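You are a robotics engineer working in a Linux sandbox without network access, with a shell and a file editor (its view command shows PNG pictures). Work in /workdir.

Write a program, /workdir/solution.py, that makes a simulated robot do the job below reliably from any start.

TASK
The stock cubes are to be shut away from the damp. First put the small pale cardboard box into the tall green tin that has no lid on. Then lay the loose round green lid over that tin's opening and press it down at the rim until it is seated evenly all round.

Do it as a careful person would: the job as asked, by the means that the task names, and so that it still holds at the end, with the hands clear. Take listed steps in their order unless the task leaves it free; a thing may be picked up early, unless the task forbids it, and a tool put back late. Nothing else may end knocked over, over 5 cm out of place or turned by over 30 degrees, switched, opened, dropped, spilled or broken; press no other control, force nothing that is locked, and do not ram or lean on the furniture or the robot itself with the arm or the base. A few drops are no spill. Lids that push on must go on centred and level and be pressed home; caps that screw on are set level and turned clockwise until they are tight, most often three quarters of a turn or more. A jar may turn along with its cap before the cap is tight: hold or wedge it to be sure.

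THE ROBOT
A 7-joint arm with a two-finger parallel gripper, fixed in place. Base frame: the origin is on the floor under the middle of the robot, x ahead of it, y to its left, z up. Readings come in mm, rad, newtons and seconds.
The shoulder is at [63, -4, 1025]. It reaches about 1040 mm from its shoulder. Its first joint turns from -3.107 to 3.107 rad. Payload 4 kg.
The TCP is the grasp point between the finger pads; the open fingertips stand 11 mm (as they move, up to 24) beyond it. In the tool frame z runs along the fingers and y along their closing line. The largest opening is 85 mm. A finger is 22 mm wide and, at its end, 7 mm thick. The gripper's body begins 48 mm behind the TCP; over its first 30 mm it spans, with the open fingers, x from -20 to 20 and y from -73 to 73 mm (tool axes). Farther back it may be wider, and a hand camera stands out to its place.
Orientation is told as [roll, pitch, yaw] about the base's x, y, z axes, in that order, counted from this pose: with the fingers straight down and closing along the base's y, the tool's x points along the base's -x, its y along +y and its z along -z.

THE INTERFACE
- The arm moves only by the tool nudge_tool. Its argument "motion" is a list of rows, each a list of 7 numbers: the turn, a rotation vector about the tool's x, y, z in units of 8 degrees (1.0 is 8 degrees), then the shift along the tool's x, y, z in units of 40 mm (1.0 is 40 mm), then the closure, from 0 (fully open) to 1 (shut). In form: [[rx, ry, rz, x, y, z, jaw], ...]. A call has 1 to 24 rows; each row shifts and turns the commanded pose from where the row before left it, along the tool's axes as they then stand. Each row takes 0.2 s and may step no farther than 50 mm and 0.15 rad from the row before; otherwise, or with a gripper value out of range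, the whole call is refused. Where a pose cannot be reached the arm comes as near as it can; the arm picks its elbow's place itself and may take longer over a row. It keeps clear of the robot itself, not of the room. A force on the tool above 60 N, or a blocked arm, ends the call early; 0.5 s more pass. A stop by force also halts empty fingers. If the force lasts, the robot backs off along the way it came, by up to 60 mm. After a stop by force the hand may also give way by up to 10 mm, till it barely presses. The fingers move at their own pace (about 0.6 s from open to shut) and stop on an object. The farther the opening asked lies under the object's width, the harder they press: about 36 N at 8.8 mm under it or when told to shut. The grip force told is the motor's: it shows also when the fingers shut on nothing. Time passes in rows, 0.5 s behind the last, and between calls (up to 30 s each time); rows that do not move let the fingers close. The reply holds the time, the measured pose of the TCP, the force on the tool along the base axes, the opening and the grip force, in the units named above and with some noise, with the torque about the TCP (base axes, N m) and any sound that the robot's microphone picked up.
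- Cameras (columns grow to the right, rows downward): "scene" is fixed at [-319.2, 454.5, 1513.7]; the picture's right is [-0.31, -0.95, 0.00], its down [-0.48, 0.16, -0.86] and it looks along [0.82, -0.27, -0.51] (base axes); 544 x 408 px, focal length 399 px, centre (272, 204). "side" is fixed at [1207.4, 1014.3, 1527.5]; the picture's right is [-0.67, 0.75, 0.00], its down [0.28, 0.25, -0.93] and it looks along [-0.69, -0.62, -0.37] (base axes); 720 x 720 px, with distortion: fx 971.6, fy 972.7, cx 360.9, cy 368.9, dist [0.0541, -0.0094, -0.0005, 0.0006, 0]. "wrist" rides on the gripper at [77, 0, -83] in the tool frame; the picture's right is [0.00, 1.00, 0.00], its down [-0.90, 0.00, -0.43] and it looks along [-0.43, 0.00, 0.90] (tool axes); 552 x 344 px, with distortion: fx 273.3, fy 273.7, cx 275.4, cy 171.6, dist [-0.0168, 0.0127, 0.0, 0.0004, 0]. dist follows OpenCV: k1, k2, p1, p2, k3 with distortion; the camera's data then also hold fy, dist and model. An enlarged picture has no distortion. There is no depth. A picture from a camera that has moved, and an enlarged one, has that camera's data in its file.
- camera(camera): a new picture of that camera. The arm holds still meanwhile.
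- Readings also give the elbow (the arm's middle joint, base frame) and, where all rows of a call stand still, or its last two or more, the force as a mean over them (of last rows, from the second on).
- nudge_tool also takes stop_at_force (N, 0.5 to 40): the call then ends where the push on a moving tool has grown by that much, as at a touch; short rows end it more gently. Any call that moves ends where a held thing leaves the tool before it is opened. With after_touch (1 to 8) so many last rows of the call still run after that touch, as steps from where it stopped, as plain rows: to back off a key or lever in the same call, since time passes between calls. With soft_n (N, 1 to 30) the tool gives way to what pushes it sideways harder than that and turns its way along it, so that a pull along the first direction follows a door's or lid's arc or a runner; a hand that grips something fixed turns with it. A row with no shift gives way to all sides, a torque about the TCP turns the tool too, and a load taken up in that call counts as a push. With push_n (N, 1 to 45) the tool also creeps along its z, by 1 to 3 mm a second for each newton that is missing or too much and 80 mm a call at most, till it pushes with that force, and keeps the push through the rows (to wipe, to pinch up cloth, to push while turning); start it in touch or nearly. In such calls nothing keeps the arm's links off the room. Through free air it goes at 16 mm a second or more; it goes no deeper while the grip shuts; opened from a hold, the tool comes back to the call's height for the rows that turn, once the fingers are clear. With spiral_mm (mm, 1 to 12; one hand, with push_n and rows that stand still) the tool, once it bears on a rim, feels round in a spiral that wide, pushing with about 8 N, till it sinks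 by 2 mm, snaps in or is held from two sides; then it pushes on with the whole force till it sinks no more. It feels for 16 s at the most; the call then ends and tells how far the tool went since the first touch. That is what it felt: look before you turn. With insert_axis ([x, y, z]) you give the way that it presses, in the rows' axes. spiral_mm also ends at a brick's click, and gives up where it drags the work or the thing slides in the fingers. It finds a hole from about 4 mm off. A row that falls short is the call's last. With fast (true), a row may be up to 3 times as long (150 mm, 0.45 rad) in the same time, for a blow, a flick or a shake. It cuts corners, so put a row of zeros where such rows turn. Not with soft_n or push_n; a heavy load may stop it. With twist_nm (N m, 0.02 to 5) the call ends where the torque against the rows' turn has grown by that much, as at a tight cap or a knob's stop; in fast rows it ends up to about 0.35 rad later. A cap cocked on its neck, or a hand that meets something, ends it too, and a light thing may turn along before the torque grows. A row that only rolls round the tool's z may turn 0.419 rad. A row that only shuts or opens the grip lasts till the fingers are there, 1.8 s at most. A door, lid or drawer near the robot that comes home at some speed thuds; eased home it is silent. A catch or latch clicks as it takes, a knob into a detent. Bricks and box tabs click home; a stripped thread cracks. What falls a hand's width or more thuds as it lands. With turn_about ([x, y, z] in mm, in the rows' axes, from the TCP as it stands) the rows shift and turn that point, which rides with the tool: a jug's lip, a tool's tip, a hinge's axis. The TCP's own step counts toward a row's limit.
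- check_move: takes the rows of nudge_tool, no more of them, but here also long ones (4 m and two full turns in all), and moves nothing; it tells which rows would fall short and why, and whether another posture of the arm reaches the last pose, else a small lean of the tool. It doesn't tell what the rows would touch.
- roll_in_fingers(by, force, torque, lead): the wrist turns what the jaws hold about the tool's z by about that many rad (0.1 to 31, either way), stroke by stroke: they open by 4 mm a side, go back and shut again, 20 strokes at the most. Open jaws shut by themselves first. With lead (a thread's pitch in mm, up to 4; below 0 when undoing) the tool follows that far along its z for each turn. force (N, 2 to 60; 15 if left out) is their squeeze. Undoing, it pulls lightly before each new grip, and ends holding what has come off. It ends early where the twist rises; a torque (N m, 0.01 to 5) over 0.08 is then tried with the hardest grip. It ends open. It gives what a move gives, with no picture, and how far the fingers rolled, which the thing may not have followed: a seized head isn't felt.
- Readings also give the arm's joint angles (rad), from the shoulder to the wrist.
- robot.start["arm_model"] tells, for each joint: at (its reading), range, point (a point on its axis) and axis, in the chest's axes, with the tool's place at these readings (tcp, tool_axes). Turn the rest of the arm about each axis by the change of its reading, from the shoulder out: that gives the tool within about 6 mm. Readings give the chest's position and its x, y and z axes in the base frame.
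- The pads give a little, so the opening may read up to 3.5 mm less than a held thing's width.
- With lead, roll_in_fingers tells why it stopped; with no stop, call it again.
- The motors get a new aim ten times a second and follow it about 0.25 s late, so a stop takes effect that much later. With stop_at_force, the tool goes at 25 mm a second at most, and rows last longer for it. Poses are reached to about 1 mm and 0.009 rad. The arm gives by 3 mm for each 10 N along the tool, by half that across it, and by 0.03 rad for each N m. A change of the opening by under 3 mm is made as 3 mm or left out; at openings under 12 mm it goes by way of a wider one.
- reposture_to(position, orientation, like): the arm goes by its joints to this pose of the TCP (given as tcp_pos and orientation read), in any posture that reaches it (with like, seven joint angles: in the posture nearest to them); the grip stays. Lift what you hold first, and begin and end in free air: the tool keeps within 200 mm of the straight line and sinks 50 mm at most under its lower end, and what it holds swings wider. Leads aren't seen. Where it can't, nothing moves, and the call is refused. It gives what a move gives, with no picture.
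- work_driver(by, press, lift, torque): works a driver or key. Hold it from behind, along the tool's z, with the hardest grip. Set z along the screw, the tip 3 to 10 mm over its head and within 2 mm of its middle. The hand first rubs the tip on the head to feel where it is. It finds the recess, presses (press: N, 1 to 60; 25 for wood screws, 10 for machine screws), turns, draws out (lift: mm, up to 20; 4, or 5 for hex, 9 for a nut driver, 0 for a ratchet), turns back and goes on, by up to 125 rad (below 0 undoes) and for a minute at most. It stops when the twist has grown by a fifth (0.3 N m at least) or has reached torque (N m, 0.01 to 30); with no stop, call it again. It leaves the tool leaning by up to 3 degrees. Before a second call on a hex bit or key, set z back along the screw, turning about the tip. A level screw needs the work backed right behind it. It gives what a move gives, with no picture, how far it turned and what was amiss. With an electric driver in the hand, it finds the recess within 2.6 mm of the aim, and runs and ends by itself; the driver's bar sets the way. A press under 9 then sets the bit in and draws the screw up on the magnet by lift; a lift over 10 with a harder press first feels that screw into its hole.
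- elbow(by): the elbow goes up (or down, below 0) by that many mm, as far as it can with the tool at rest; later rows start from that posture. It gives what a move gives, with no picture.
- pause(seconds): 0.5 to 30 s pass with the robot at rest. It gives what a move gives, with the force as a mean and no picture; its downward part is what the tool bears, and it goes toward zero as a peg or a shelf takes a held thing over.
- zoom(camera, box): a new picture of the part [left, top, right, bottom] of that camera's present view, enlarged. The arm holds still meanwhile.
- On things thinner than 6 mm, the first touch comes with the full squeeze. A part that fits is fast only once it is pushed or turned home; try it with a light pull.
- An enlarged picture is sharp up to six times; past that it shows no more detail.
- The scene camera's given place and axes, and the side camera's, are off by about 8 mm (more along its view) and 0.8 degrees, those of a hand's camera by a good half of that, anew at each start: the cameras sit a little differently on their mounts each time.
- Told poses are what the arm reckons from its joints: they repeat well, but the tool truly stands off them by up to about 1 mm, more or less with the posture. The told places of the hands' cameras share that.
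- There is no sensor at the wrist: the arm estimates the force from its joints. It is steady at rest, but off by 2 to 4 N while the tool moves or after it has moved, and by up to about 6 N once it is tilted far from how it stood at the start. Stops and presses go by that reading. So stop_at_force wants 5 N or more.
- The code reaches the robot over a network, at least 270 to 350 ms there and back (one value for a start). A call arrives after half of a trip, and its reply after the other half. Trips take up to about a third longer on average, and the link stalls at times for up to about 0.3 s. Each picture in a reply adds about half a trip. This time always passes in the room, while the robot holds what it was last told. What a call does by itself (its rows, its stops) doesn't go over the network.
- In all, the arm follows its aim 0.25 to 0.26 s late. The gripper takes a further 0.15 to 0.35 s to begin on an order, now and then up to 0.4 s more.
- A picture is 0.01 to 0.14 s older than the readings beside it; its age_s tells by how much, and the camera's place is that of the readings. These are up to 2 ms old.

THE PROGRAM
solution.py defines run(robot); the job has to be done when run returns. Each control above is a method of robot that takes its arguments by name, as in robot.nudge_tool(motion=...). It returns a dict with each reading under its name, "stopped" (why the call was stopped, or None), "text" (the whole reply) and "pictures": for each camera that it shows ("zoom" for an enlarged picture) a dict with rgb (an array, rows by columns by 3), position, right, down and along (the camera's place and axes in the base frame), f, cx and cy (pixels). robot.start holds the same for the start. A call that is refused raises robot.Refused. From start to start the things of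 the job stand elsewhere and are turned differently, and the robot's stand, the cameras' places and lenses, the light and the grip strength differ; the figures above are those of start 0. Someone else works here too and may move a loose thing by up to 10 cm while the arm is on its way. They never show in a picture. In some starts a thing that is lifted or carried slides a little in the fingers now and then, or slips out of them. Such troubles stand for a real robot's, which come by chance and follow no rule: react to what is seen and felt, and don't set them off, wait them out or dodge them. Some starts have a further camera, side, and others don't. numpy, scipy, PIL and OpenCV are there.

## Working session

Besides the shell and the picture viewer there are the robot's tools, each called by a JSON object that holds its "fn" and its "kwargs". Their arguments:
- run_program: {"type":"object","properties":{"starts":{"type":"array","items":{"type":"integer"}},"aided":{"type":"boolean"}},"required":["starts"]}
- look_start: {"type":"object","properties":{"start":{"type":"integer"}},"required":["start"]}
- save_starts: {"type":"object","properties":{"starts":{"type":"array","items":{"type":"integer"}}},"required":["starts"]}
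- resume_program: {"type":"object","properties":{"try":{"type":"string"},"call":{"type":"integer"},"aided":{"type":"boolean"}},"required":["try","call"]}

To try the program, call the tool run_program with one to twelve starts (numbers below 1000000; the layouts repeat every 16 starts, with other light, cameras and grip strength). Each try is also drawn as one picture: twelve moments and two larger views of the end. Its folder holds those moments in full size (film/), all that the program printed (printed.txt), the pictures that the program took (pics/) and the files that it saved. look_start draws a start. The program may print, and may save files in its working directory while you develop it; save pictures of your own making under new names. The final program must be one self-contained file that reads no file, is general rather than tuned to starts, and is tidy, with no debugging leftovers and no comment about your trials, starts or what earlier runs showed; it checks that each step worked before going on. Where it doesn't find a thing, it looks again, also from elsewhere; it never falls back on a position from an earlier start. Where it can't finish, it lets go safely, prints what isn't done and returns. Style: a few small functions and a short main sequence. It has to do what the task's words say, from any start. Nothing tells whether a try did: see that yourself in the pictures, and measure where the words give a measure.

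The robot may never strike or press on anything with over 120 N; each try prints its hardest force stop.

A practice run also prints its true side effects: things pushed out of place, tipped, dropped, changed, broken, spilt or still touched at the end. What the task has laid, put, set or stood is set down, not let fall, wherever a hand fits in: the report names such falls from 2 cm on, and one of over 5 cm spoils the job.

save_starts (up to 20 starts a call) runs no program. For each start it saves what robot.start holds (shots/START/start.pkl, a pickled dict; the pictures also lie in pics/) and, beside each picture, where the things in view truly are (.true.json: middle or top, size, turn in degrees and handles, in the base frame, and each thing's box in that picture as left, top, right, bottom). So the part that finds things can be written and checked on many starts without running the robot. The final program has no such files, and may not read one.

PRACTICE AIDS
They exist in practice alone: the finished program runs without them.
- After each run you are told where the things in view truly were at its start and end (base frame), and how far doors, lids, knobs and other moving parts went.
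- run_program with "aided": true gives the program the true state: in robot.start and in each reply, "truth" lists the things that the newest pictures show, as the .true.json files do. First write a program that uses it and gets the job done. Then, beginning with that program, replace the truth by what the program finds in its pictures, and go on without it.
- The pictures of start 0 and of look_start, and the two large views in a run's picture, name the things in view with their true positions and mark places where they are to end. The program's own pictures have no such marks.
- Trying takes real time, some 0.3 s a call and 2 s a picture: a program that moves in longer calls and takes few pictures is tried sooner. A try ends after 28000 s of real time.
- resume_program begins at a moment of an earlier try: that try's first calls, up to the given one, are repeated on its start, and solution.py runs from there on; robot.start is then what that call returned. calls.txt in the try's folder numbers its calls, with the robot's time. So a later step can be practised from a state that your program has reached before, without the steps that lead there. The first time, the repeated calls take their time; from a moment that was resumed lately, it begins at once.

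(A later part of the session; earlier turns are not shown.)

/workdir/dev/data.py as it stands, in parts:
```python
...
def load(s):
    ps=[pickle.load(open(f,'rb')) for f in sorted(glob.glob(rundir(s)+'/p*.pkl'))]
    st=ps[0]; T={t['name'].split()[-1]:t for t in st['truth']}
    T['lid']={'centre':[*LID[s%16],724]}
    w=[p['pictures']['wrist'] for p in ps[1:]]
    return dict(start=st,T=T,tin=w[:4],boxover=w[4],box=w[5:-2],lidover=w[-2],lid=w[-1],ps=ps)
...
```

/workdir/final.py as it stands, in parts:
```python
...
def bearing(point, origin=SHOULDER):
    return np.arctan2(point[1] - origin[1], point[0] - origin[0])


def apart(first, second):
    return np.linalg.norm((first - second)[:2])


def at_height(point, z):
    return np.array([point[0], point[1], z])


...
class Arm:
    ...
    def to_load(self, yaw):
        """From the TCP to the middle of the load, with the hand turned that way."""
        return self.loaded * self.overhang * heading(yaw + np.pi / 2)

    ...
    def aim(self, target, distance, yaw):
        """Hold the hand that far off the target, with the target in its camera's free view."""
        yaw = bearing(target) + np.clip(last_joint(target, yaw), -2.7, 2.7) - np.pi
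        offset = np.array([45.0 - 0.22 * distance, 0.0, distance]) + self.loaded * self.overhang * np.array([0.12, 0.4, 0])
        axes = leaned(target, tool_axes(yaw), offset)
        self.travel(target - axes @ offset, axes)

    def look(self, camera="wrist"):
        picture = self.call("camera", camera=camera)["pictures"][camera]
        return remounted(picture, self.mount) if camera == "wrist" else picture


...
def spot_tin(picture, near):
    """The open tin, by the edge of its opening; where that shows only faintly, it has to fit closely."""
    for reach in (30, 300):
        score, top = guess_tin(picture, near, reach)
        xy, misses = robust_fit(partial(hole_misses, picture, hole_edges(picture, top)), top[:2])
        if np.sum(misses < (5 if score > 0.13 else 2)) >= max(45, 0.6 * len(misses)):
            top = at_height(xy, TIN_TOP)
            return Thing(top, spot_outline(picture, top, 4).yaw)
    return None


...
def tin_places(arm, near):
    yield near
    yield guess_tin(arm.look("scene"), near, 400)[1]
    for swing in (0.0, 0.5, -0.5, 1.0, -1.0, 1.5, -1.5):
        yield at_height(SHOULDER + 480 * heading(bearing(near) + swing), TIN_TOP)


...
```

```bash
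cd /workdir; cat final.py | sed -n 460,900p
```

```text
def spot_lid(picture, near):
    """The lid lying on the table."""
    image = greenness(picture)
    score, top, _ = best_match(picture, image, [ring(LID_RADIUS - 5, LID_RADIUS + 5)],
                               at_height(near, TABLE + LID_HEIGHT), 300, 3)
    if score < 0.08:
        return None
    sights = circle_edges(picture, image, top, LID_RADIUS + 7, LID_RADIUS - 7)
    xy, _ = robust_fit(lambda xy: distances(picture, sights, at_height(xy, top[2])) - LID_RADIUS, top[:2])
    return Thing(at_height(xy, top[2]))


def spot_laid_lid(picture, near):
    """The lid lying on the tin, by the thin dark groove inside its rim."""
    green = channels(picture)[1] + 0.1
    score, top, _ = best_match(picture, np.log(ndimage.grey_closing(green, size=11) / green),
                               [ring(GROOVE_RADIUS, GROOVE_RADIUS - 10)], at_height(near, TIN_TOP), 120, 1.5)
    return Thing(top + (LID_HEIGHT - 2) * UP) if score > 0.08 else None


def held_pose(x):
    """The middle and axes of a lid that has swung, rolled, drooped and slid (along y, z) by x in the pinch."""
    axes = Rotation.from_euler("zyx", x[..., :3]).as_matrix()
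    return [0.0, -5.0, PINCH_DEPTH] + x[..., 2:] * [0, 1, 1] + LID_RADIUS * axes[..., 1], axes


def spot_held_lid(picture, tcp, axes):
    """The middle and the downward axis, in the tool frame, of the lid pinched by its rim."""
    def misses(x):
        middle, lid = held_pose(x)
        return 2 * (distances(picture, sights, middle, lid[:, 2]) - LID_RADIUS + 1)

    right, down, along = camera_axes(picture) @ axes
    picture = dict(picture, position=(picture["position"] - tcp) @ axes, right=right, down=down, along=along)
    image = paint(picture)
    guesses = np.array(list(product(np.arange(-0.24, 0.25, 0.03), np.arange(-0.12, 0.13, 0.04),
                                    np.arange(-0.1, 0.75, 0.03), [0], [0])))
    middles, lids = held_pose(guesses)
    circles = spokes(48) @ lids.transpose(0, 2, 1)
    rim, *outside = (sample(picture, image, middles[:, None] + (LID_RADIUS + step) * circles) for step in (-4, 2, 5, 8))
    x = guesses[np.clip(np.nan_to_num(rim - np.fmax.reduce(outside)), -0.3, 0.3).sum(1).argmax()]
    for span in (7, 4):
        middle, lid = held_pose(x)
        sights = circle_edges(picture, image, middle, LID_RADIUS + span, LID_RADIUS - span, lid[:, 2])
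        x, left = robust_fit(misses, x, [0, 140, 0, 1.4, 1.4])
    if np.sum(left < 1) < 10:
        raise Trouble("the lid does not show clearly in the hand")
    middle, lid = held_pose(x)
    return middle, lid[:, 2]

# ---------------------------------------------------------------- finding

def tin_places(arm, near):
    yield near
    yield guess_tin(arm.look("scene"), near, 400)[1]
    for swing in (0.0, 0.5, -0.5, 1.0, -1.0, 1.5, -1.5):
        yield at_height(SHOULDER + 480 * heading(bearing(near) + swing), TIN_TOP)


def locate(arm, tin, yaw):
    """Measure the open tin anew from right above. Looks where it last stood, then all round."""
    for place in tin_places(arm, tin.top):
        with suppress(OutOfReach):
            for _ in range(3):
                arm.aim(place, 160, bearing(place) + yaw)
                seen = spot_tin(arm.look(), place)
                if seen is None:
                    break
                if apart(seen.top, place) < 25:
                    tin.top, tin.yaw = seen.top, seen.yaw
                    return
                place = seen.top
    raise Exhausted("the open tin is nowhere to be seen")


def calibrate(arm, tin):
    """Measure how the hand camera sits on its mount, from four views of the tin's opening."""
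    views = []
    for yaw, distance in ((-1.0, 160), (-2.4, 105), (-3.9, 160), (-5.2, 105)):
        arm.aim(tin.top + 30 * heading(bearing(tin.top) + yaw - np.pi / 2), distance, bearing(tin.top) + yaw)
        picture = arm.look()
        views.append((picture, hole_edges(picture, guess_tin(picture, tin.top, 150)[1])))

    def misses(x):
        return np.concatenate([hole_misses(remounted(picture, x[2:] * MOUNT_SPREAD), sights, x[:2])
                               for picture, sights in views])

    x, left = robust_fit(misses, np.r_[tin.top[:2], np.zeros(6)], [0, 0] + [2.5] * 6)
    if np.sum(left < 1) < max(100, 0.7 * len(left)):
        raise Trouble("the hand camera's views of the tin do not agree")
    tin.top, arm.mount = at_height(x, TIN_TOP), x[2:] * MOUNT_SPREAD


def survey(arm, tin):
    """Find the tin in the first pictures, then measure it, and the hand camera's mount, from above."""
    pictures = arm.robot.start["pictures"].values()
    guesses = [guess_tin(picture, at_height(SHOULDER, TIN_TOP), 800) for picture in pictures]
    tin.top = max(guesses, key=lambda guess: guess[0])[1]
    arm.unwind(at_height(SHOULDER + 420 * heading(bearing(tin.top)), CRUISE + 60), bearing(tin.top) - 1.0)
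    locate(arm, tin, -1.0)
    calibrate(arm, tin)


def look_down(arm, tin, distance, yaw):
    """A picture of the tin's top from that far above, with the fingers out of the way."""
    arm.grip(FULL_GAP)
    arm.aim(tin.top, distance, bearing(tin.top) + yaw)
    return arm.look()


def search(arm, spot, tin, side):
    """Look down all round the tin, from the given side on, and at its top, until the thing shows."""
    around = [at_height(tin.top + radius * heading(bearing(tin.top) + side * angle), TABLE)
              for radius, angle in SEARCH_PLACES]
    for place in around + [tin.top]:
        with suppress(OutOfReach):
            arm.aim(place, CRUISE + 52 - place[2], bearing(tin.top, place))
            thing = spot(arm.look(), place)
            if thing is not None:
                return thing
    return None


def rated(grasps, tin):
    """The grasps that the arm can make, each with a rating for its ease and its room to the tin."""
    for point, axes, awkward in grasps:
        with suppress(OutOfReach):
            axes = leaned(point, axes)
            room = clearance(point, axes, tin)
            if room > 4 and abs(last_joint(point, yaw_of(axes))) < 2.8:
                yield Grasp(point, axes, min(room, 30) + min(room, 60) / 20 - awkward - 40 * abs(axes[2, 1]))


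def hover(arm, grasps, tin):
    """Hold the hand over the best of the grasps, and give that one."""
    best = max(rated(grasps, tin), key=lambda grasp: grasp.rating, default=None)
    if best is None:
        raise Trouble("the hand cannot get at it")
    arm.travel(best.point + 90 * UP, best.axes)
    return best


def rakes(thing):
    """Poses with the shut fingertips on the thing's top and the hand leaning far over, best toward easy reach."""
    for direction, yaw in product(np.arange(24) * np.pi / 12, (0, np.pi)):
        axes = tool_axes(direction + yaw, 0.65 * heading(direction + np.pi / 2))
        end = thing.top + RAKE_LENGTH * heading(direction)
        yield thing.top - FINGERTIP * axes[:, 2], axes, abs(apart(end, SHOULDER) - EASY_REACH) / 2


def draw_out(arm, thing, tin):
    """Slide a thing toward the leaning hand, with a light press on its top."""
    arm.grip(0)
    point, axes, _ = hover(arm, rakes(thing), tin)
    arm.move(point + 25 * UP, axes)
    if arm.touch(point - 10 * UP):
        goal = arm.tcp + RAKE_LENGTH * heading(bearing(point - axes[:, 2], point))
        arm.follow([(goal, arm.axes)], 6, push_n=8, insert_axis=(-UP @ arm.axes).tolist())
    arm.back_off()


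def close_in(arm, thing, spot, grasps, tin):
    """Hover over a thing until a last look confirms its place; gives the thing and the grasp."""
    for _ in range(4):
        if not any(rated(grasps(thing), tin)):
            draw_out(arm, thing, tin)
            raise Trouble("it lay where the hand could not grip it")
        best = hover(arm, grasps(thing), tin)
        before, thing = thing, spot(arm.look(), thing.top)
        if thing is None:
            break
        alike = [grasp for grasp in rated(grasps(thing), tin)
                 if apart(grasp.point, best.point) < 15 and np.trace(grasp.axes.T @ best.axes) > 2.85]
        if alike and thing.size == before.size:
            return thing, max(alike, key=lambda grasp: np.trace(grasp.axes.T @ best.axes))
    raise Trouble("it is no longer where it was seen")


# ---------------------------------------------------------------- the box

def box_grasps(box):
    """Grips across the box from above, upright or leaning, with both fingers down at its sides."""
    _, width, height = box.size
    point = box.top - min(15, height - 22) * UP
    for flip, pitch, roll in product((0, np.pi), (0, 0.25, -0.25, 0.5, -0.5), (0, 0.2, -0.2, 0.4, -0.4)):
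        tilt = pitch * heading(box.yaw + np.pi / 2) + roll * heading(box.yaw)
        with suppress(OutOfReach):
            axes = leaned(point, tool_axes(box.yaw + flip, tilt))
            if abs(axes[2, 1]) * width < 0.65 * height:
                yield point, axes, 20 * abs(pitch) + 10 * abs(roll)


def take_box(arm, box, tin):
    """Grip the box across its width and lift it."""
    box, (point, axes, _) = close_in(arm, box, spot_box, box_grasps, tin)
    width = box.size[1]
    arm.grip(width + 32)
    arm.move(point + 45 * UP, axes)
    if arm.touch(point, 4):
        arm.move(arm.tcp + 6 * UP)
    if arm.tcp[2] > point[2] + 20:
        raise Trouble("the fingers met something on the way down to the box")
    arm.take(width - 7, width - 4, width + 10)
    arm.rise()


def put_in(arm, tin):
    """Lower the box as deep as the hand fits through the neck and let go; tells if it was heard to land."""
    locate(arm, tin, 2.0)
    axes = tool_axes(bearing(tin.top) + 2.0)
    arm.move(at_height(tin.top, CRUISE), axes)
    arm.move(tin.top + 80 * UP, axes)
    if arm.touch(tin.top - 70 * UP, 5) and arm.tcp[2] > TIN_TOP:
        raise Trouble("the box met the tin on the way in")
    arm.sounds = ""
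    arm.release()
    arm.rise()
    return "thud" in arm.sounds


def stow_box(arm, tin):
    """Find the box, put it in and look that it is there."""
    arm.grip(FULL_GAP)
    box, landed = search(arm, spot_box, tin, -1), False
    if box is not None:
        take_box(arm, box, tin)
        landed = put_in(arm, tin)
    if not (shows_box(look_down(arm, tin, 100, 2.0), tin) or landed):
        raise Exhausted("the box is nowhere to be seen")


# ---------------------------------------------------------------- the lid

def lid_grasps(toward, lid):
    """Pinches of the rim, with the lid lying along the tool's y, best in that direction from the fingers."""
    for swing in (np.arange(-6, 6) + 0.5) * np.pi / 6:
        inward = toward + swing
        yield lid.top - RIM_RADIUS * heading(inward) + PINCH_DEPTH * UP, tool_axes(inward - np.pi / 2), 5 * abs(swing)


def pinch(arm, point, axes):
    """Close on the lid's rim; gives its thickness there."""
    arm.grip(28)
    arm.move(point + 20 * UP, axes)
    if arm.touch(point) and arm.tcp[2] > point[2] + 3:
        raise Trouble("the fingers did not come down astride the lid's rim")
    arm.take(0, 5, 13, overhang=LID_RADIUS)
    return arm.state["finger_gap"]


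def take_lid(arm, lid, tin):
    """Pinch the rim on the side away from the tin, and not at a thick spot, where the lid would tip."""
    toward = bearing(tin.top, lid.top)
    if lid.top[2] > TIN_TOP:
        point, axes, _ = hover(arm, lid_grasps(toward, lid), tin)
    else:
        lid, (point, axes, _) = close_in(arm, lid, spot_lid, partial(lid_grasps, toward), tin)
    if pinch(arm, point, axes) > 8.3:
        beside = turn(np.pi / 12 * UP)
        pinch(arm, lid.top + beside @ (point - lid.top), beside @ axes)
    if lid.top[2] > TIN_TOP:
        arm.follow([(arm.tcp + 60 * UP, arm.axes)], 3)  # slowly, for a cocked lid may cling to the neck
        arm.move(at_height(arm.tcp, LID_CRUISE))
    else:
        arm.move(arm.tcp + 75 * UP)


def bring_over(arm, tin):
    """Carry the lid low to the tin's side, up there, and across until it is over the opening."""
    axes = tool_axes(yaw_of(arm.axes))
    over = tin.top - LID_RADIUS * axes[:, 1]
    if arm.tcp[2] < TIN_TOP:
        beside = over + 280 * heading(bearing(arm.tcp, over))
        arm.move(at_height(beside, arm.tcp[2]), axes)
        arm.move(at_height(beside, LID_CRUISE), axes)
    if arm.state["finger_gap"] < 5:
        raise Trouble("the lid has tipped over in the fingers")
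    arm.move(at_height(over, arm.tcp[2]), axes)


def put_on(arm, tin, correction):
    """Measure the opening and the held lid, and set the lid down on it, the pinched side just first."""
    locate(arm, tin, -np.pi / 2)
    middle, normal = spot_held_lid(arm.look(), arm.tcp, arm.axes)
    axes = tool_axes(bearing(tin.top) - np.pi / 2)
    axes = turn(LAYING_SLOPE * np.cross(axes[:, 1], UP)) @ turn(-tilt_of(axes @ normal)) @ axes
    point = tin.top + LAYING_SLOPE * LID_RADIUS * UP - axes @ middle + correction
    arm.move(point + 40 * UP, axes)
    arm.move(point + 18 * UP, axes)
    arm.touch(point - 2 * UP)
    arm.release()
    arm.move(arm.tcp + 30 * UP)


def lid_on(arm, tin):
    """The lid, if it lies on the tin; also notes where the tin stands, if it has moved."""
    picture = look_down(arm, tin, 170, -np.pi / 2)
    outline = spot_outline(picture, tin.top, 110)
    if apart(outline.top, tin.top) > 5:
        tin.top, tin.yaw = outline.top, outline.yaw
    return spot_laid_lid(picture, tin.top)


def poise(arm, place, tin):
    """Hold the shut fingertips over a place, lying along the tin's neck; gives the TCP that puts them there."""
    yaw = min(bearing(place, tin.top) + np.array([-0.5, 0.5]) * np.pi, key=lambda yaw: abs(last_joint(place, yaw)))
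    axes = leaned(place + 22 * UP, tool_axes(yaw), (0.0, 0.0, FINGERTIP))
    tcp = place - FINGERTIP * axes[:, 2]
    arm.move(at_height(arm.tcp, max(arm.tcp[2], tcp[2] + 25)))
    arm.move(tcp + 25 * UP, axes)
    arm.move(tcp + 16 * UP, axes)
    return tcp


def feel_top(arm, tin):
    """Touch the tin's top at its four corners; gives the true place on it for a radius and a direction."""
    corners, heights = tin.yaw + (np.arange(4) + 0.5) * np.pi / 2, []
    for corner in corners:
        if not arm.touch(poise(arm, tin.top + CORNER_RADIUS * heading(corner), tin) - 12 * UP):
            raise Trouble("the fingertips did not find the tin's top where it was seen")
        arm.push(6)
        heights.append(arm.tip_height)

    def on_top(radius, direction):
        slope = np.cos(direction - corners) @ heights / (2 * CORNER_RADIUS)
        return at_height(tin.top + radius * heading(direction), np.mean(heights) + radius * slope)

    return on_top


def rest_on(arm, home, tin):
    """Rest the fingertips lightly on the lid; gives how far it stands above its home there."""
    arm.follow([(poise(arm, home, tin) - 3.5 * UP, arm.axes)], 2)
    if arm.tip_height < home[2] - 2.3:
        raise Trouble("the lid gives way under the fingertips")
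    return arm.tip_height - home[2]


def press(arm, home, forces):
    """Press with those forces in turn and ease off; gives how far the lid then stands above its home there."""
    for force in (*forces, 5):
        arm.push(force)
    proud = arm.tip_height - home[2]
    arm.back_off()
    return proud


def seat_lid(arm, lid, tin):
    """Press the lid in just inside its rim, then down all round the rim; False if it rides on the neck."""
    arm.grip(0)
    on_top, overhanging = feel_top(arm, tin), bearing(lid.top, tin.top)
    floor = on_top(PRESS_RADIUS, overhanging) + HOME_FLOOR * UP
    if rest_on(arm, floor, tin) > 3:
        arm.back_off()
        return False
    press(arm, floor, (20, 45))
    prouds = []
    for direction in overhanging + np.array([2, 3, 0, 1]) * np.pi / 2:
        rim = on_top(RIM_RADIUS, direction) + HOME_RIM * UP
        rest_on(arm, rim, tin)
        prouds.append(press(arm, rim, (20, 33)))
    if max(prouds) > 1.2:
        raise Exhausted("the lid's rim does not lie at its full depth all round")
    arm.rise()
    return True


def shut_tin(arm, tin):
    """Lay the lid on and seat it; if it misses the neck, lay it anew with a corrected aim."""
    correction = np.zeros(3)
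    for _ in range(5):
        lid = lid_on(arm, tin)
        if lid is not None and apart(lid.top, tin.top) < 6:
            if seat_lid(arm, lid, tin):
                return
            correction += at_height(tin.top - lid.top, 0) / 2
        lid = lid or search(arm, spot_lid, tin, 1)
        if lid is None:
            raise Exhausted("the lid is nowhere to be seen")
        take_lid(arm, lid, tin)
        bring_over(arm, tin)
        put_on(arm, tin, correction)
    raise Exhausted("the lid would not come to lie in the tin's neck")


# ---------------------------------------------------------------- the job

def let_go(arm):
    """Set any load back on the table, drawing a hanging lid out flat, and lift the hand clear."""
    with suppress(Trouble):
        if arm.loaded:
            point, axes = arm.origin
            slant = 0.64 * arm.to_load(yaw_of(axes))
            arm.move(at_height(arm.tcp, HANGING_CRUISE))
            arm.move(at_height(point + slant, HANGING_CRUISE), axes)
            arm.move(point + slant + 190 * UP, axes)
            arm.move(point - slant + 125 * UP, axes)
            arm.touch(point - slant, 4)
    with suppress(Trouble):
        arm.release()
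        arm.rise()


def persist(step, arm, tin):
    """Begin a step anew after each trouble, until it has worked or patience is at an end."""
    patience = 18
    while True:
        try:
            return step(arm, tin)
        except Trouble as trouble:
            let_go(arm)
            patience -= 6 if isinstance(trouble, Exhausted) else 1
            if patience <= 0:
                raise


def run(robot):
    steps = {"find the tin": survey, "put the box into the tin": stow_box, "seat the lid on the tin": shut_tin}
    arm, tin = Arm(robot), Thing(None)
    for index, step in enumerate(steps.values()):
        try:
            persist(step, arm, tin)
        except Trouble as trouble:
            print(f"Not done: {', '.join(list(steps)[index:])} ({trouble}).")
            return
    print("The box is in the tin, and the lid is seated all round.")
```

```bash
cd /workdir; cat dev/spy.py; echo ------; cat dev/t_lay.py; echo ------; diff final_v2.py final.py; ls runs | tail -20
```

```text
import pickle as _pk
np.set_printoptions(suppress=True, precision=2, linewidth=200)
def _things(l):
    return [(t['name'].split()[-1], t.get('centre'), t.get('yaw'), t.get('tilt')) for t in l.get('truth', []) if t['name'].split()[-1] in ('box', 'tin', 'lid')]
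class _Spy:
    def __init__(s, r): s.r = r; s.start = r.start; s.Refused = r.Refused; s.n = 0; s.log = open('log.txt', 'w'); s.dump(r.start); s.last = r.start
    def dump(s, l):
        if l.get('pictures'): _pk.dump({k: v for k, v in l.items() if k != 'arm_model'}, open('p%03d.pkl' % s.n, 'wb'))
    def __getattr__(s, n):
        def f(**k):
            l = getattr(s.r, n)(**k); s.n += 1
            import sys
            fr = sys._getframe(1); names = []
            while fr and fr.f_code.co_name != '_run': names.append(fr.f_code.co_name); fr = fr.f_back
            extra = [x[:110] for x in l['text'].split('\n') if x.startswith(('heard', 'out of'))]
            where = '/'.join(x for x in names[:0:-1][1:] if x not in ('follow', 'call'))
            if 'tcp_pos' in l:
                s.last = l
                print(s.n, l.get('time'), where, n[:5], {a: (b if a != 'motion' else len(b)) for a, b in k.items()}, l.get('tcp_pos'), l.get('orientation'), 'F', l.get('force'), 'gap', l.get('finger_gap'), l.get('grip_force'), 'J', np.round(l.get('joint angles'), 1).tolist(), (l['stopped'] or '')[:70], extra or '', file=s.log, flush=True)
            else:
                print(s.n, where, n, k, extra or '', _things(l) or '', file=s.log, flush=True)
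            s.dump({**{q: s.last.get(q) for q in ('tcp_pos', 'orientation', 'finger_gap')}, **l, 'where': where})
            return l
        return f
_main = run
def _run(robot):
    global _log
    spy = _Spy(robot); _log = spy.log
    return _main(spy)
def note(*a): print('   #', *[round(float(x), 2) if isinstance(x, float) else x for x in a], file=_log, flush=True)
run = _run
def OFFSET(): return np.zeros(3)
------

OVER = [0.0]
def rel(arm):
    arm.look("scene"); t = {x["name"].split()[-1]: x for x in arm.state["truth"]}
    if "lid" not in t or "tin" not in t: return None
    return np.array(t["lid"]["centre"]), t["lid"]["tilt"], np.array(t["tin"]["centre"])
_sh = spot_held_lid
LAST = {}
def spot_held_lid(picture, tcp, axes):
    m, n = _sh(picture, tcp, axes); LAST["droop"] = -np.degrees(np.arctan2(n[1], n[2]))
    t = {x["name"].split()[-1]: x for x in LAST["arm"].state["truth"]}
    LAST["tin"] = np.array(t["tin"]["centre"]) if "tin" in t else None
    LAST["err"] = (tcp + axes @ m - t["lid"]["centre"]) @ axes if "lid" in t else np.zeros(3)
    return m, n
def shut_tin(arm, tin):
    LAST["arm"] = arm
    overs = @OVERS@
    prev = None
    for k in range(12):
        try:
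            lid = lid_on(arm, tin) or search(arm, spot_lid, tin, 1)
            if lid is None: return
            take_lid(arm, lid, tin)
            bring_over(arm, tin)
            OVER[0] = overs[k % len(overs)]; globals()["LAYING_SLOPE"] = OVER[0]
            put_on(arm, tin, np.zeros(3))
            frame = turn((bearing(tin.top)) * UP)
            lid_on(arm, tin)
            l, tilt, t = rel(arm)
            t0 = LAST["tin"] if LAST["tin"] is not None else t
            note("RESULT", OVER[0], round(LAST["droop"]), *((l - t) @ frame).round(1), tilt, *((t - t0) @ frame)[:2].round(1),
                 round(apart(t0, prev)) if prev is not None else 0, *LAST["err"][:2].round(1))
            prev = t
        except Trouble as t:
            note("RESULT trouble", t); let_go(arm)

_st = spot_tin
def spot_tin(picture, near):
    r = _st(picture, near)
    if "arm" in LAST and LAST["arm"].loaded:
        score, top = guess_tin(picture, near, 30)
        xy, misses = robust_fit(partial(hole_misses, picture, hole_edges(picture, top)), top[:2])
        t = {x["name"].split()[-1]: x for x in LAST["arm"].state["truth"]}
        note("HOLE", score, int(apart(top, near)), np.sum(misses < 2), len(misses), r is not None, t.get("lid", {}).get("tilt"))
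    return r
------
39c39
< PINCH_DEPTH = 19.0  # of the lid's top beyond the TCP
---
> PINCH_DEPTH, LAYING_SLOPE = 19.0, 0.04  # of the lid's top beyond the TCP; of the lid as it is laid on
45c45
< Origin = namedtuple("Origin", "point axes slant")  # where a load was taken, and how to draw it back to set it down
---
> Origin = namedtuple("Origin", "point axes")
154c154
<         self.loaded, self.origin = False, None
---
>         self.loaded, self.origin, self.overhang = False, None, 0.0
181a182,185
>     def to_load(self, yaw):
>         """From the TCP to the middle of the load, with the hand turned that way."""
>         return self.loaded * self.overhang * heading(yaw + np.pi / 2)
> 
199c203
<         """Poses along an arc round the shoulder, turning the way that the last joint allows."""
---
>         """Poses that take the load's middle on an arc round the shoulder, turning as the last joint allows."""
205a210
>         start, end = polar(self.tcp + self.to_load(yaw)), polar(goal + self.to_load(end_yaw))
207,209c212,214
<             radius, direction, z = polar(self.tcp) + share * (polar(goal) - polar(self.tcp))
<             point = at_height(SHOULDER + radius * heading(direction), z)
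<             yield point, leaned(point, tool_axes(yaw + share * (end_yaw - yaw), tilt + share * (end_tilt - tilt)))
---
>             (radius, direction, z), turned = start + share * (end - start), yaw + share * (end_yaw - yaw)
>             point = at_height(SHOULDER + radius * heading(direction), z) - self.to_load(turned)
>             yield point, leaned(point, tool_axes(turned, tilt + share * (end_tilt - tilt)))
259c264
<     def take(self, gap, least, most, slant=0.0):
---
>     def take(self, gap, least, most, overhang=0.0):
264c269
<         self.loaded = True
---
>         self.loaded, self.overhang = True, overhang
266c271
<             self.origin = Origin(self.tcp, self.axes, slant * self.axes[:, 1])
---
>             self.origin = Origin(self.tcp, self.axes)
274c279
<         offset = np.array([45.0 - 0.22 * distance, 0.0, distance])
---
>         offset = np.array([45.0 - 0.22 * distance, 0.0, distance]) + self.loaded * self.overhang * np.array([0.12, 0.4, 0])
701c706
<     arm.take(0, 5, 13, slant=55)
---
>     arm.take(0, 5, 13, overhang=LID_RADIUS)
715c720,724
<     arm.move(arm.tcp + 75 * UP)
---
>     if lid.top[2] > TIN_TOP:
>         arm.follow([(arm.tcp + 60 * UP, arm.axes)], 3)  # slowly, for a cocked lid may cling to the neck
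>         arm.move(at_height(arm.tcp, LID_CRUISE))
>     else:
>         arm.move(arm.tcp + 75 * UP)
732c741
<     """Measure the opening and the held lid, and set the lid down level on the opening."""
---
>     """Measure the opening and the held lid, and set the lid down on it, the pinched side just first."""
736,737c745,746
<     axes = turn(-tilt_of(axes @ normal)) @ axes
<     point = tin.top - axes @ middle + correction
---
>     axes = turn(LAYING_SLOPE * np.cross(axes[:, 1], UP)) @ turn(-tilt_of(axes @ normal)) @ axes
>     point = tin.top + LAYING_SLOPE * LID_RADIUS * UP - axes @ middle + correction
842c851,852
<             point, axes, slant = arm.origin
---
>             point, axes = arm.origin
>             slant = 0.64 * arm.to_load(yaw_of(axes))
100_start2120
101_start2111
102_start2111
103_start2111
104_start2111
104_start2113
104_start2116
104_start2119
104_start2121
104_start84
104_start90
104_start98
105_start2111
105_start2113
105_start2116
105_start2119
105_start2121
105_start84
105_start90
105_start98
```

```bash
cd /workdir; grep HOLE runs/105_*/log.txt | head -90; cat dev/lay.py; cat dev/lidslips.py
```

```text
runs/105_start2111/log.txt:   # HOLE 0.08 5 66 66 True 8
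runs/105_start2111/log.txt:   # HOLE 0.08 5 68 68 True 1
runs/105_start2111/log.txt:   # HOLE 0.09 0 67 68 True 0
runs/105_start2111/log.txt:   # HOLE 0.11 5 63 66 True 0
runs/105_start2111/log.txt:   # HOLE 0.14 5 67 67 True 1
runs/105_start2111/log.txt:   # HOLE 0.15 0 69 69 True 1
runs/105_start2111/log.txt:   # HOLE 0.1 5 68 69 True 1
runs/105_start2113/log.txt:   # HOLE 0.06 7 62 66 True 11
runs/105_start2113/log.txt:   # HOLE 0.27 35 90 116 True 86
runs/105_start2113/log.txt:   # HOLE 0.27 0 107 115 True 84
runs/105_start2113/log.txt:   # HOLE 0.1 0 69 73 True 13
runs/105_start2113/log.txt:   # HOLE 0.07 11 64 65 True 6
runs/105_start2113/log.txt:   # HOLE 0.05 5 64 66 True 3
runs/105_start2116/log.txt:   # HOLE 0.05 7 69 71 True 9
runs/105_start2116/log.txt:   # HOLE 0.06 5 65 66 True 3
runs/105_start2116/log.txt:   # HOLE 0.09 7 71 71 True 2
runs/105_start2116/log.txt:   # HOLE 0.07 10 71 71 True 2
runs/105_start2116/log.txt:   # HOLE 0.09 10 70 71 True 3
runs/105_start2116/log.txt:   # HOLE 0.06 10 69 72 True 3
runs/105_start2116/log.txt:   # HOLE 0.05 10 70 70 True 3
runs/105_start2119/log.txt:   # HOLE -0.0 26 11 42 False 17
runs/105_start2119/log.txt:   # HOLE -0.01 30 30 36 False 18
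runs/105_start2119/log.txt:   # HOLE -0.0 15 35 53 False 17
runs/105_start2119/log.txt:   # HOLE -0.01 39 28 97 False 24
runs/105_start2119/log.txt:   # HOLE -0.02 30 26 88 False 28
runs/105_start2119/log.txt:   # HOLE -0.01 7 28 114 False 36
runs/105_start2119/log.txt:   # HOLE -0.03 32 23 96 False 43
runs/105_start2119/log.txt:   # HOLE -0.04 32 26 113 False 43
runs/105_start2119/log.txt:   # HOLE 0.07 0 65 67 True 5
runs/105_start2119/log.txt:   # HOLE 0.08 10 60 66 True 10
runs/105_start2119/log.txt:   # HOLE 0.08 11 75 76 True 3
runs/105_start2119/log.txt:   # HOLE 0.04 15 50 54 True 13
runs/105_start2121/log.txt:   # HOLE 0.08 5 72 72 True 8
runs/105_start2121/log.txt:   # HOLE 0.14 5 68 68 True 6
runs/105_start2121/log.txt:   # HOLE 0.15 5 72 74 True 3
runs/105_start2121/log.txt:   # HOLE 0.16 5 69 71 True 3
runs/105_start2121/log.txt:   # HOLE 0.12 5 70 74 True 5
runs/105_start84/log.txt:   # HOLE 0.11 7 82 96 True 54
runs/105_start84/log.txt:   # HOLE 0.02 7 65 66 True 18
runs/105_start84/log.txt:   # HOLE 0.03 10 68 68 True 12
runs/105_start90/log.txt:   # HOLE 0.05 0 54 57 True 20
runs/105_start90/log.txt:   # HOLE 0.08 7 56 60 True 4
runs/105_start90/log.txt:   # HOLE 0.04 21 28 48 False 15
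runs/105_start90/log.txt:   # HOLE 0.07 18 65 65 True 15
runs/105_start90/log.txt:   # HOLE 0.09 14 72 74 True 7
runs/105_start98/log.txt:   # HOLE 0.06 5 63 68 True 35
runs/105_start98/log.txt:   # HOLE 0.06 10 70 70 True 2
runs/105_start98/log.txt:   # HOLE 0.05 10 71 71 True 1
runs/105_start98/log.txt:   # HOLE 0.07 7 60 62 True 11
import sys,glob,numpy as np
R=[];T=[]
for n in sys.argv[1:]:
  for d in sorted(glob.glob(f'runs/{n}_start*')):
    for l in open(d+'/log.txt'):
        if 'RESULT' in l:
            v=l.split()[2:]
            if v[0]=='trouble': T.append(d.split('start')[1]+':'+' '.join(v[1:])[:22])
            else: R.append([int(d.split('start')[1])]+[float(x) for x in v])
R=np.array(R); np.set_printoptions(suppress=True,precision=1,linewidth=200)
for o in np.unique(R[:,1]):
    r=R[R[:,1]==o]; bad=r[:,6]>1
    print('over',o,'n',len(r),'cocked',bad.sum(),'mean off',r[:,3:5].mean(0),'sd',r[:,3:5].std(0),'tin shift mean',r[:,7:9].mean(0),'max',np.hypot(*r[:,7:9].T).max().round(1))
    for x in r[bad]: print('    ',x[[0,2,3,4,5,6,7,8,10,11]])
print('tin moved by re-takes',sorted(R[:,9].astype(int).tolist())[-12:]); print(len(T),T)
import sys,glob,re,numpy as np
from scipy.spatial.transform import Rotation
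for n in sys.argv[1:]:
  for d in sorted(glob.glob(f'runs/{n}_start*')):
    try: L=open(d+'/log.txt').read().split('\n')
    except OSError: continue
    tin=None
    for i,l in enumerate(L):
        m=re.search(r"\('tin', (\[.*?\])",l)
        if m: tin=np.array(eval(m.group(1)))
        if 'slipped out' in l and 'shut_tin' in L[i-1]:
            p=L[i-1]; m=re.search(r"\} (\[.*?\]) (\[.*?\]) F",p); tcp=np.array(eval(m.group(1))); y=Rotation.from_euler('xyz',eval(m.group(2))).as_matrix()[:,1]
            out='?'
            for q in L[i+1:]:
                m=re.search(r"\('lid', (\[.*?\]), [-\d.]+, (\d+)\)",q)
                if m: c=np.array(eval(m.group(1))); out=f"r{np.hypot(*(c-tin)[:2]):.0f} z{c[2]:.0f} tilt{m.group(2)}"; break
                if 'slipped' in q: break
            print(n,d.split('start')[1],p.split()[2].replace('persist/shut_tin/','').replace('/travel/move',''),f"z{tcp[2]:.0f} r{np.hypot(*(tcp+86*y-tin)[:2]):.0f} ->",out)
```

```bash
cd /workdir; grep -n -B3 HOLE runs/105_start2119/log.txt | cut -c1-200 | head -30; ls runs/105_start2119 | head -50
```

```text
70-69 145.1 persist/shut_tin/bring_over/move nudge {'motion': 15} [298.2, 428.5, 1221.0] [-0.011, 0.061, -2.281] F [-1.5, 0.1, -1.3] gap 7.2 43.1 J [1.0, 0.5, -0.1, 0.7, 0.0, 1.9, -0.2]  
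71-70 148.9 persist/shut_tin/put_on/locate/aim/travel/move nudge {'motion': 15} [353.7, 329.5, 1226.8] [0.026, 0.003, -0.688] F [-1.6, 1.2, -1.8] gap 7.2 43.1 J [0.7, 0.4, -0.3, 0.8, 0.1, 1.9, 1.5]  
72-71 persist/shut_tin/put_on/locate/look camera {'camera': 'wrist'}  [('box', [361.0, 372.0, 760.0], -14.0, 0), ('tin', [364.0, 371.0, 894.0], -146.0, 0), ('lid', [396.0, 392.0, 1183.0], -146.0, 17)]
73:   # HOLE -0.0 26 11 42 False 17
74-72 persist/shut_tin/put_on/locate/tin_places/look camera {'camera': 'scene'}  [('box', [361.0, 372.0, 760.0], -14.0, 0), ('tin', [364.0, 371.0, 894.0], -146.0, 0), ('lid', [396.0, 392.0, 1184.0], -
75-73 151.1 persist/shut_tin/put_on/locate/aim/travel/move nudge {'motion': 2} [354.6, 296.6, 1227.4] [0.012, -0.002, -0.728] F [0.5, 1.3, 0.2] gap 7.2 43.7 J [0.6, 0.3, -0.3, 0.9, 0.1, 1.9, 1.5]  
76-74 persist/shut_tin/put_on/locate/look camera {'camera': 'wrist'}  [('box', [361.0, 372.0, 760.0], -14.0, 0), ('tin', [364.0, 371.0, 894.0], -146.0, 0), ('lid', [399.0, 357.0, 1183.0], -149.0, 18)]
77:   # HOLE -0.01 30 30 36 False 18
78-75 152.8 persist/shut_tin/put_on/locate/aim/travel/move nudge {'motion': 2} [354.2, 330.2, 1226.8] [0.028, -0.002, -0.684] F [-0.7, 0.0, -0.6] gap 7.2 43.2 J [0.7, 0.4, -0.3, 0.8, 0.1, 1.9, 1.5]  
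79-76 persist/shut_tin/put_on/locate/look camera {'camera': 'wrist'}  [('box', [361.0, 372.0, 760.0], -14.0, 0), ('tin', [364.0, 371.0, 894.0], -146.0, 0), ('lid', [396.0, 393.0, 1184.0], -146.0, 17)]
80:   # HOLE -0.0 15 35 53 False 17
81-77 155.9 persist/shut_tin/put_on/locate/aim/travel/move nudge {'motion': 9} [160.2, 428.9, 1228.1] [0.035, 0.003, -0.188] F [-0.3, -0.4, -0.3] gap 7.2 43.1 J [1.1, 0.4, -0.5, 0.9, 0.2, 1.9, 1.5]  
82-78 156.9 persist/shut_tin/put_on/locate/aim/travel/move elbow {'by': 100} [160.0, 428.7, 1227.3] [0.033, 0.002, -0.188] F [-1.0, 0.0, -0.8] gap 7.2 43.6 J [1.1, 0.4, -0.5, 0.9, 0.2, 1.9, 1.5]  ['ou
83-79 persist/shut_tin/put_on/locate/look camera {'camera': 'wrist'}  [('box', [361.0, 372.0, 760.0], -14.0, 0), ('tin', [364.0, 371.0, 894.0], -146.0, 0), ('lid', [167.0, 501.0, 1176.0], -119.0, 24)]
84:   # HOLE -0.01 39 28 97 False 24
85-80 163.1 persist/shut_tin/put_on/locate/aim/travel/move nudge {'motion': 24} [415.3, 263.3, 1226.5] [0.033, 0.0, -0.887] F [0.7, 1.3, -0.1] gap 7.2 43.5 J [0.5, 0.3, -0.2, 0.9, 0.1, 1.9, 1.6]  
86-81 165.8 persist/shut_tin/put_on/locate/aim/travel/move nudge {'motion': 10} [476.2, 149.1, 1226.2] [0.03, 0.002, -1.181] F [-0.6, 0.6, -1.1] gap 7.2 43.3 J [0.3, 0.3, -0.1, 0.9, 0.1, 1.9, 1.6]  
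87-82 persist/shut_tin/put_on/locate/look camera {'camera': 'wrist'}  [('box', [361.0, 372.0, 760.0], -14.0, 0), ('tin', [364.0, 371.0, 894.0], -146.0, 0), ('lid', [538.0, 181.0, 1171.0], -176.0, 28)]
88:   # HOLE -0.02 30 26 88 False 28
--
91-85 179.9 persist/shut_tin/put_on/locate/aim/travel/move nudge {'motion': 2} [-56.4, 425.0, 1225.9] [0.026, -0.002, 0.319] F [-0.1, 0.6, -0.1] gap 6.8 43.3 J [1.4, 0.5, -1.1, 0.8, 0.5, 2.0, 1.3]  
92-86 181.0 persist/shut_tin/put_on/locate/aim/travel/move elbow {'by': 100} [-56.2, 425.1, 1226.0] [0.026, -0.002, 0.318] F [0.0, 0.3, 0.2] gap 6.8 43.1 J [1.4, 0.5, -1.1, 0.8, 0.5, 2.0, 1.3]  ['out 
93-87 persist/shut_tin/put_on/locate/look camera {'camera': 'wrist'}  [('box', [361.0, 372.0, 760.0], -14.0, 0), ('tin', [364.0, 371.0, 894.0], -146.0, 0), ('lid', [-81.0, 484.0, 1161.0], -93.0, 36)]
94:   # HOLE -0.01 7 28 114 False 36
--
97-90 195.8 persist/shut_tin/put_on/locate/aim/travel/move nudge {'motion': 12} [493.6, -69.5, 1225.1] [0.028, 0.003, -1.684] F [0.2, 1.2, 0.8] gap 6.8 42.7 J [-0.5, 0.4, -0.6, 0.9, 0.2, 1.9, 1.4]  
98-91 197.5 persist/shut_tin/put_on/locate/aim/travel/move elbow {'by': 100} [493.7, -69.0, 1225.4] [0.028, 0.002, -1.682] F [-0.4, 0.1, -0.9] gap 6.8 42.6 J [-0.4, 0.4, -0.4, 0.9, 0.1, 1.9, 1.5]  ['o
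99-92 persist/shut_tin/put_on/locate/look camera {'camera': 'wrist'}  [('box', [361.0, 372.0, 760.0], -14.0, 0), ('tin', [364.0, 371.0, 894.0], -146.0, 0), ('lid', [550.0, -74.0, 1152.0], 148.0, 43)]
100:   # HOLE -0.03 32 23 96 False 43
--
calls.txt
film
film.png
log.txt
p000.pkl
p003.pkl
p005.pkl
p007.pkl
p010.pkl
p013.pkl
p016.pkl
p019.pkl
p026.pkl
p035.pkl
p039.pkl
p041.pkl
p044.pkl
p056.pkl
p058.pkl
p061.pkl
p071.pkl
p072.pkl
p074.pkl
p076.pkl
p079.pkl
p082.pkl
p087.pkl
p092.pkl
p105.pkl
p121.pkl
p123.pkl
p126.pkl
p136.pkl
p137.pkl
p151.pkl
p152.pkl
p156.pkl
p168.pkl
p169.pkl
p182.pkl
p183.pkl
p186.pkl
p196.pkl
p197.pkl
p206.pkl
p207.pkl
p210.pkl
p228.pkl
p246.pkl
p247.pkl
```

```bash
cd /workdir; python3 - <<'E'
import pickle,numpy as np,glob
from PIL import Image
ims=[]
for f in ['runs/105_start2119/p071.pkl','runs/105_start2119/p136.pkl','runs/105_start2119/p168.pkl','runs/105_start2119/p196.pkl']:
    p=pickle.load(open(f,'rb'))['pictures']
    if 'wrist' in p: ims.append(p['wrist']['rgb'])
print(len(ims))
while len(ims)<4: ims.append(ims[0]*0)
Image.fromarray(np.vstack([np.hstack(ims[:2]),np.hstack(ims[2:4])]).astype('uint8')).save('m.png')
E
```

```text
4
```

View /workdir/m.png

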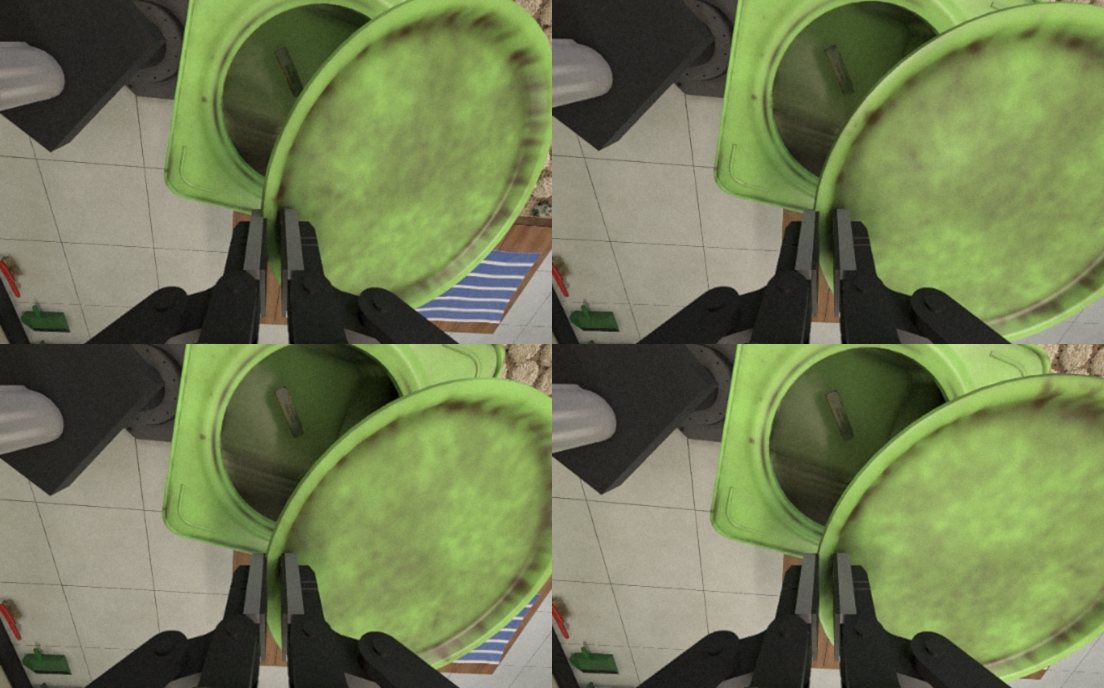

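```bash
cd /workdir; python3 - <<'E'
s=open('final.py').read()
a="""        offset = np.array([45.0 - 0.22 * distance, 0.0, distance]) + self.loaded * self.overhang * np.array([0.12, 0.4, 0])
"""
b="""        offset = np.array([45.0 - 0.22 * distance, 0.0, distance])
"""
assert a in s; s=s.replace(a,b)
a="""    for place in tin_places(arm, tin.top):
        with suppress(OutOfReach):
            for _ in range(3):
                arm.aim(place, 160, bearing(place) + yaw)
                seen = spot_tin(arm.look(), place)
"""
b="""    tucked = 0.3 * arm.to_load(bearing(tin.top) + yaw)  # keeps a held lid well over the tin, but hides more
    for place in tin_places(arm, tin.top):
        with suppress(OutOfReach):
            for _ in range(3):
                arm.aim(place - tucked, 160, bearing(place) + yaw)
                seen, tucked = spot_tin(arm.look(), place), 0.0
"""
assert a in s; s=s.replace(a,b)
a="    for reach in (30, 300):\n"
b="    for reach in (30, 0, 300):\n"
assert a in s; s=s.replace(a,b)
a="""    return middle, lid[:, 2]

# ------"""
b="""    return middle, lid[:, 2]


# ------"""
assert a in s; s=s.replace(a,b)
open('final.py','w').write(s)
E
awk 'length>120{print FILENAME": "FNR}' final.py
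python3 - <<'E'
# offline: spot_tin on the loaded looks of run 105
import sys,glob,pickle,numpy as np
sys.path.insert(0,'/workdir')
import final as F
n=ok=0
for f in sorted(glob.glob('/workdir/runs/105_start*/p*.pkl')):
    d=pickle.load(open(f,'rb'))
    if 'put_on/locate/look' not in d.get('where',''): continue
    t={x['name'].split()[-1]:x for x in d['truth']}
    if 'tin' not in t: continue
    top=F.at_height(np.array(t['tin']['centre'],float),F.TIN_TOP)
    if F.apart(np.array(d['tcp_pos']),top)>70: continue
    r=F.spot_tin(d['pictures']['wrist'],top)
    n+=1; ok+=r is not None
    if r is None or F.apart(r.top,top)>8: print(f,None if r is None else (r.top-top).round(1))
print(n,ok)
E
```

```text
/workdir/runs/105_start90/p154.pkl None
43 42
```

```bash
cd /workdir; cat final.py dev/t_lay.py dev/spy.py | sed -e 's/@OVERS@/[0.04]/' -e 's/in range(12):/in range(6):/' > solution.py; python3 -c "import ast;ast.parse(open('solution.py').read())"
```

```text
(no output)
```

{"fn": "run_program", "kwargs": {"starts": [84,90,98,2111,2113,2116,2121,2119], "aided": true}}

```text
start 84: the program ran to its end; ended at 374 s after 184 calls; force stops 0; side effects: none; picture: runs/106_start84/film.png
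truly, at the start (base frame, mm): stock cube box middle [712.0, 149.0, 756.0], turned -12.0 degrees; stained cracker tin middle [480.0, 231.0, 894.0], turned -133.0 degrees
truly, at the end (base frame, mm): stock cube box middle [480.0, 243.0, 760.0], turned -37.0 degrees; stained cracker tin middle [482.0, 242.0, 894.0], turned -134.0 degrees; stained tin lid middle [483.0, 242.0, 1068.0], turned 75.0 degrees
truly, parts that move: dial turns from 0 (shut) to 355 (open) degrees: 0 at the start, 0 to 0 on the way, 0 at the end
The box is in the tin, and the lid is seated all round.

start 90: the program ran to its end; ended at 306 s after 145 calls; force stops 0; side effects: none; picture: runs/106_start90/film.png
truly, at the start (base frame, mm): stock cube box middle [710.0, 215.0, 758.0], turned -75.0 degrees; stained cracker tin middle [432.0, 276.0, 894.0], turned 46.0 degrees
truly, at the end (base frame, mm): stock cube box middle [416.0, 272.0, 760.0], turned -25.0 degrees; stained cracker tin middle [425.0, 262.0, 894.0], turned 45.0 degrees; stained tin lid middle [429.0, 262.0, 1083.0], turned -90.0 degrees
truly, parts that move: dial turns from 0 (shut) to 355 (open) degrees: 0 at the start, 0 to 0 on the way, 0 at the end
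The box is in the tin, and the lid is seated all round.

start 98: the program ran to its end; ended at 382 s after 196 calls; force stops 0; side effects: none; picture: runs/106_start98/film.png
truly, at the start (base frame, mm): stock cube box middle [576.0, 213.0, 756.0], turned -34.0 degrees; stained cracker tin middle [453.0, 382.0, 894.0], turned 135.0 degrees
truly, at the end (base frame, mm): stock cube box middle [464.0, 376.0, 736.0], turned -24.0 degrees; stained cracker tin middle [460.0, 378.0, 894.0], turned 133.0 degrees; stained tin lid middle [468.0, 385.0, 1069.0], turned 59.0 degrees
truly, parts that move: dial turns from 0 (shut) to 355 (open) degrees: 0 at the start, 0 to 0 on the way, 0 at the end
The box is in the tin, and the lid is seated all round.

start 2111: the program ran to its end; ended at 412 s after 214 calls; force stops 0; side effects: none; picture: runs/106_start2111/film.png
truly, at the start (base frame, mm): stock cube box middle [637.0, 173.0, 756.0], turned 145.0 degrees; stained cracker tin middle [465.0, 342.0, 894.0], turned -31.0 degrees
truly, at the end (base frame, mm): stock cube box middle [462.0, 341.0, 760.0], turned 156.0 degrees; stained cracker tin middle [467.0, 339.0, 894.0], turned -30.0 degrees; stained tin lid middle [467.0, 339.0, 1068.0], turned 176.0 degrees
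truly, parts that move: dial turns from 0 (shut) to 355 (open) degrees: 0 at the start, 0 to 0 on the way, 0 at the end
The box is in the tin, and the lid is seated all round.

start 2113: the program ran to its end; ended at 359 s after 175 calls; force stops 0; side effects: none; picture: runs/106_start2113/film.png
truly, at the start (base frame, mm): stock cube box middle [660.0, 154.0, 756.0], turned -156.0 degrees; stained cracker tin middle [458.0, 307.0, 894.0], turned -17.0 degrees
truly, at the end (base frame, mm): stock cube box middle [529.0, 329.0, 736.0], turned 155.0 degrees; stained cracker tin middle [462.0, 310.0, 894.0], turned -17.0 degrees; stained tin lid middle [462.0, 310.0, 1068.0], turned -158.0 degrees
truly, parts that move: dial turns from 0 (shut) to 355 (open) degrees: 0 at the start, 0 to 0 on the way, 0 at the end
The box is in the tin, and the lid is seated all round.

start 2116: the program ran to its end; ended at 396 s after 205 calls; force stops 0; side effects: none; picture: runs/106_start2116/film.png
truly, at the start (base frame, mm): stock cube box middle [712.0, 149.0, 756.0], turned -12.0 degrees; stained cracker tin middle [480.0, 231.0, 894.0], turned -132.0 degrees
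truly, at the end (base frame, mm): stock cube box middle [466.0, 231.0, 760.0], turned -40.0 degrees; stained cracker tin middle [472.0, 232.0, 894.0], turned -133.0 degrees; stained tin lid middle [472.0, 231.0, 1068.0], turned 14.0 degrees
truly, parts that move: dial turns from 0 (shut) to 355 (open) degrees: 0 at the start, 0 to 0 on the way, 0 at the end
The box is in the tin, and the lid is seated all round.

start 2121: the program ran to its end; ended at 396 s after 181 calls; force stops 0; side effects: none; picture: runs/106_start2121/film.png
truly, at the start (base frame, mm): stock cube box middle [798.0, 116.0, 756.0], turned -28.0 degrees; stained cracker tin middle [566.0, 330.0, 895.0], turned -54.0 degrees
truly, at the end (base frame, mm): stock cube box middle [556.0, 331.0, 736.0], turned -27.0 degrees; stained cracker tin middle [562.0, 323.0, 894.0], turned -54.0 degrees; stained tin lid middle [602.0, 330.0, 1072.0], turned -144.0 degrees
truly, parts that move: dial turns from 0 (shut) to 355 (open) degrees: 0 at the start, 0 to 0 on the way, 0 at the end; kitchen scale tare button slides from 0 (shut) to 2 (open) mm: -0 at the start, -0 to -0 on the way, -0 at the end
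The box is in the tin, and the lid is seated all round.

start 2119: the program ran to its end; ended at 452 s after 223 calls; force stops 0; side effects: none; picture: runs/106_start2119/film.png
truly, at the start (base frame, mm): stock cube box middle [683.0, 219.0, 756.0], turned -29.0 degrees; stained cracker tin middle [364.0, 371.0, 894.0], turned -146.0 degrees
truly, at the end (base frame, mm): stock cube box middle [347.0, 357.0, 736.0], turned -8.0 degrees; stained cracker tin middle [360.0, 361.0, 894.0], turned -147.0 degrees; stained tin lid middle [355.0, 359.0, 1069.0], turned 59.0 degrees
truly, parts that move: dial turns from 0 (shut) to 355 (open) degrees: 0 at the start, 0 to 0 on the way, 0 at the end
The box is in the tin, and the lid is seated all round.
```

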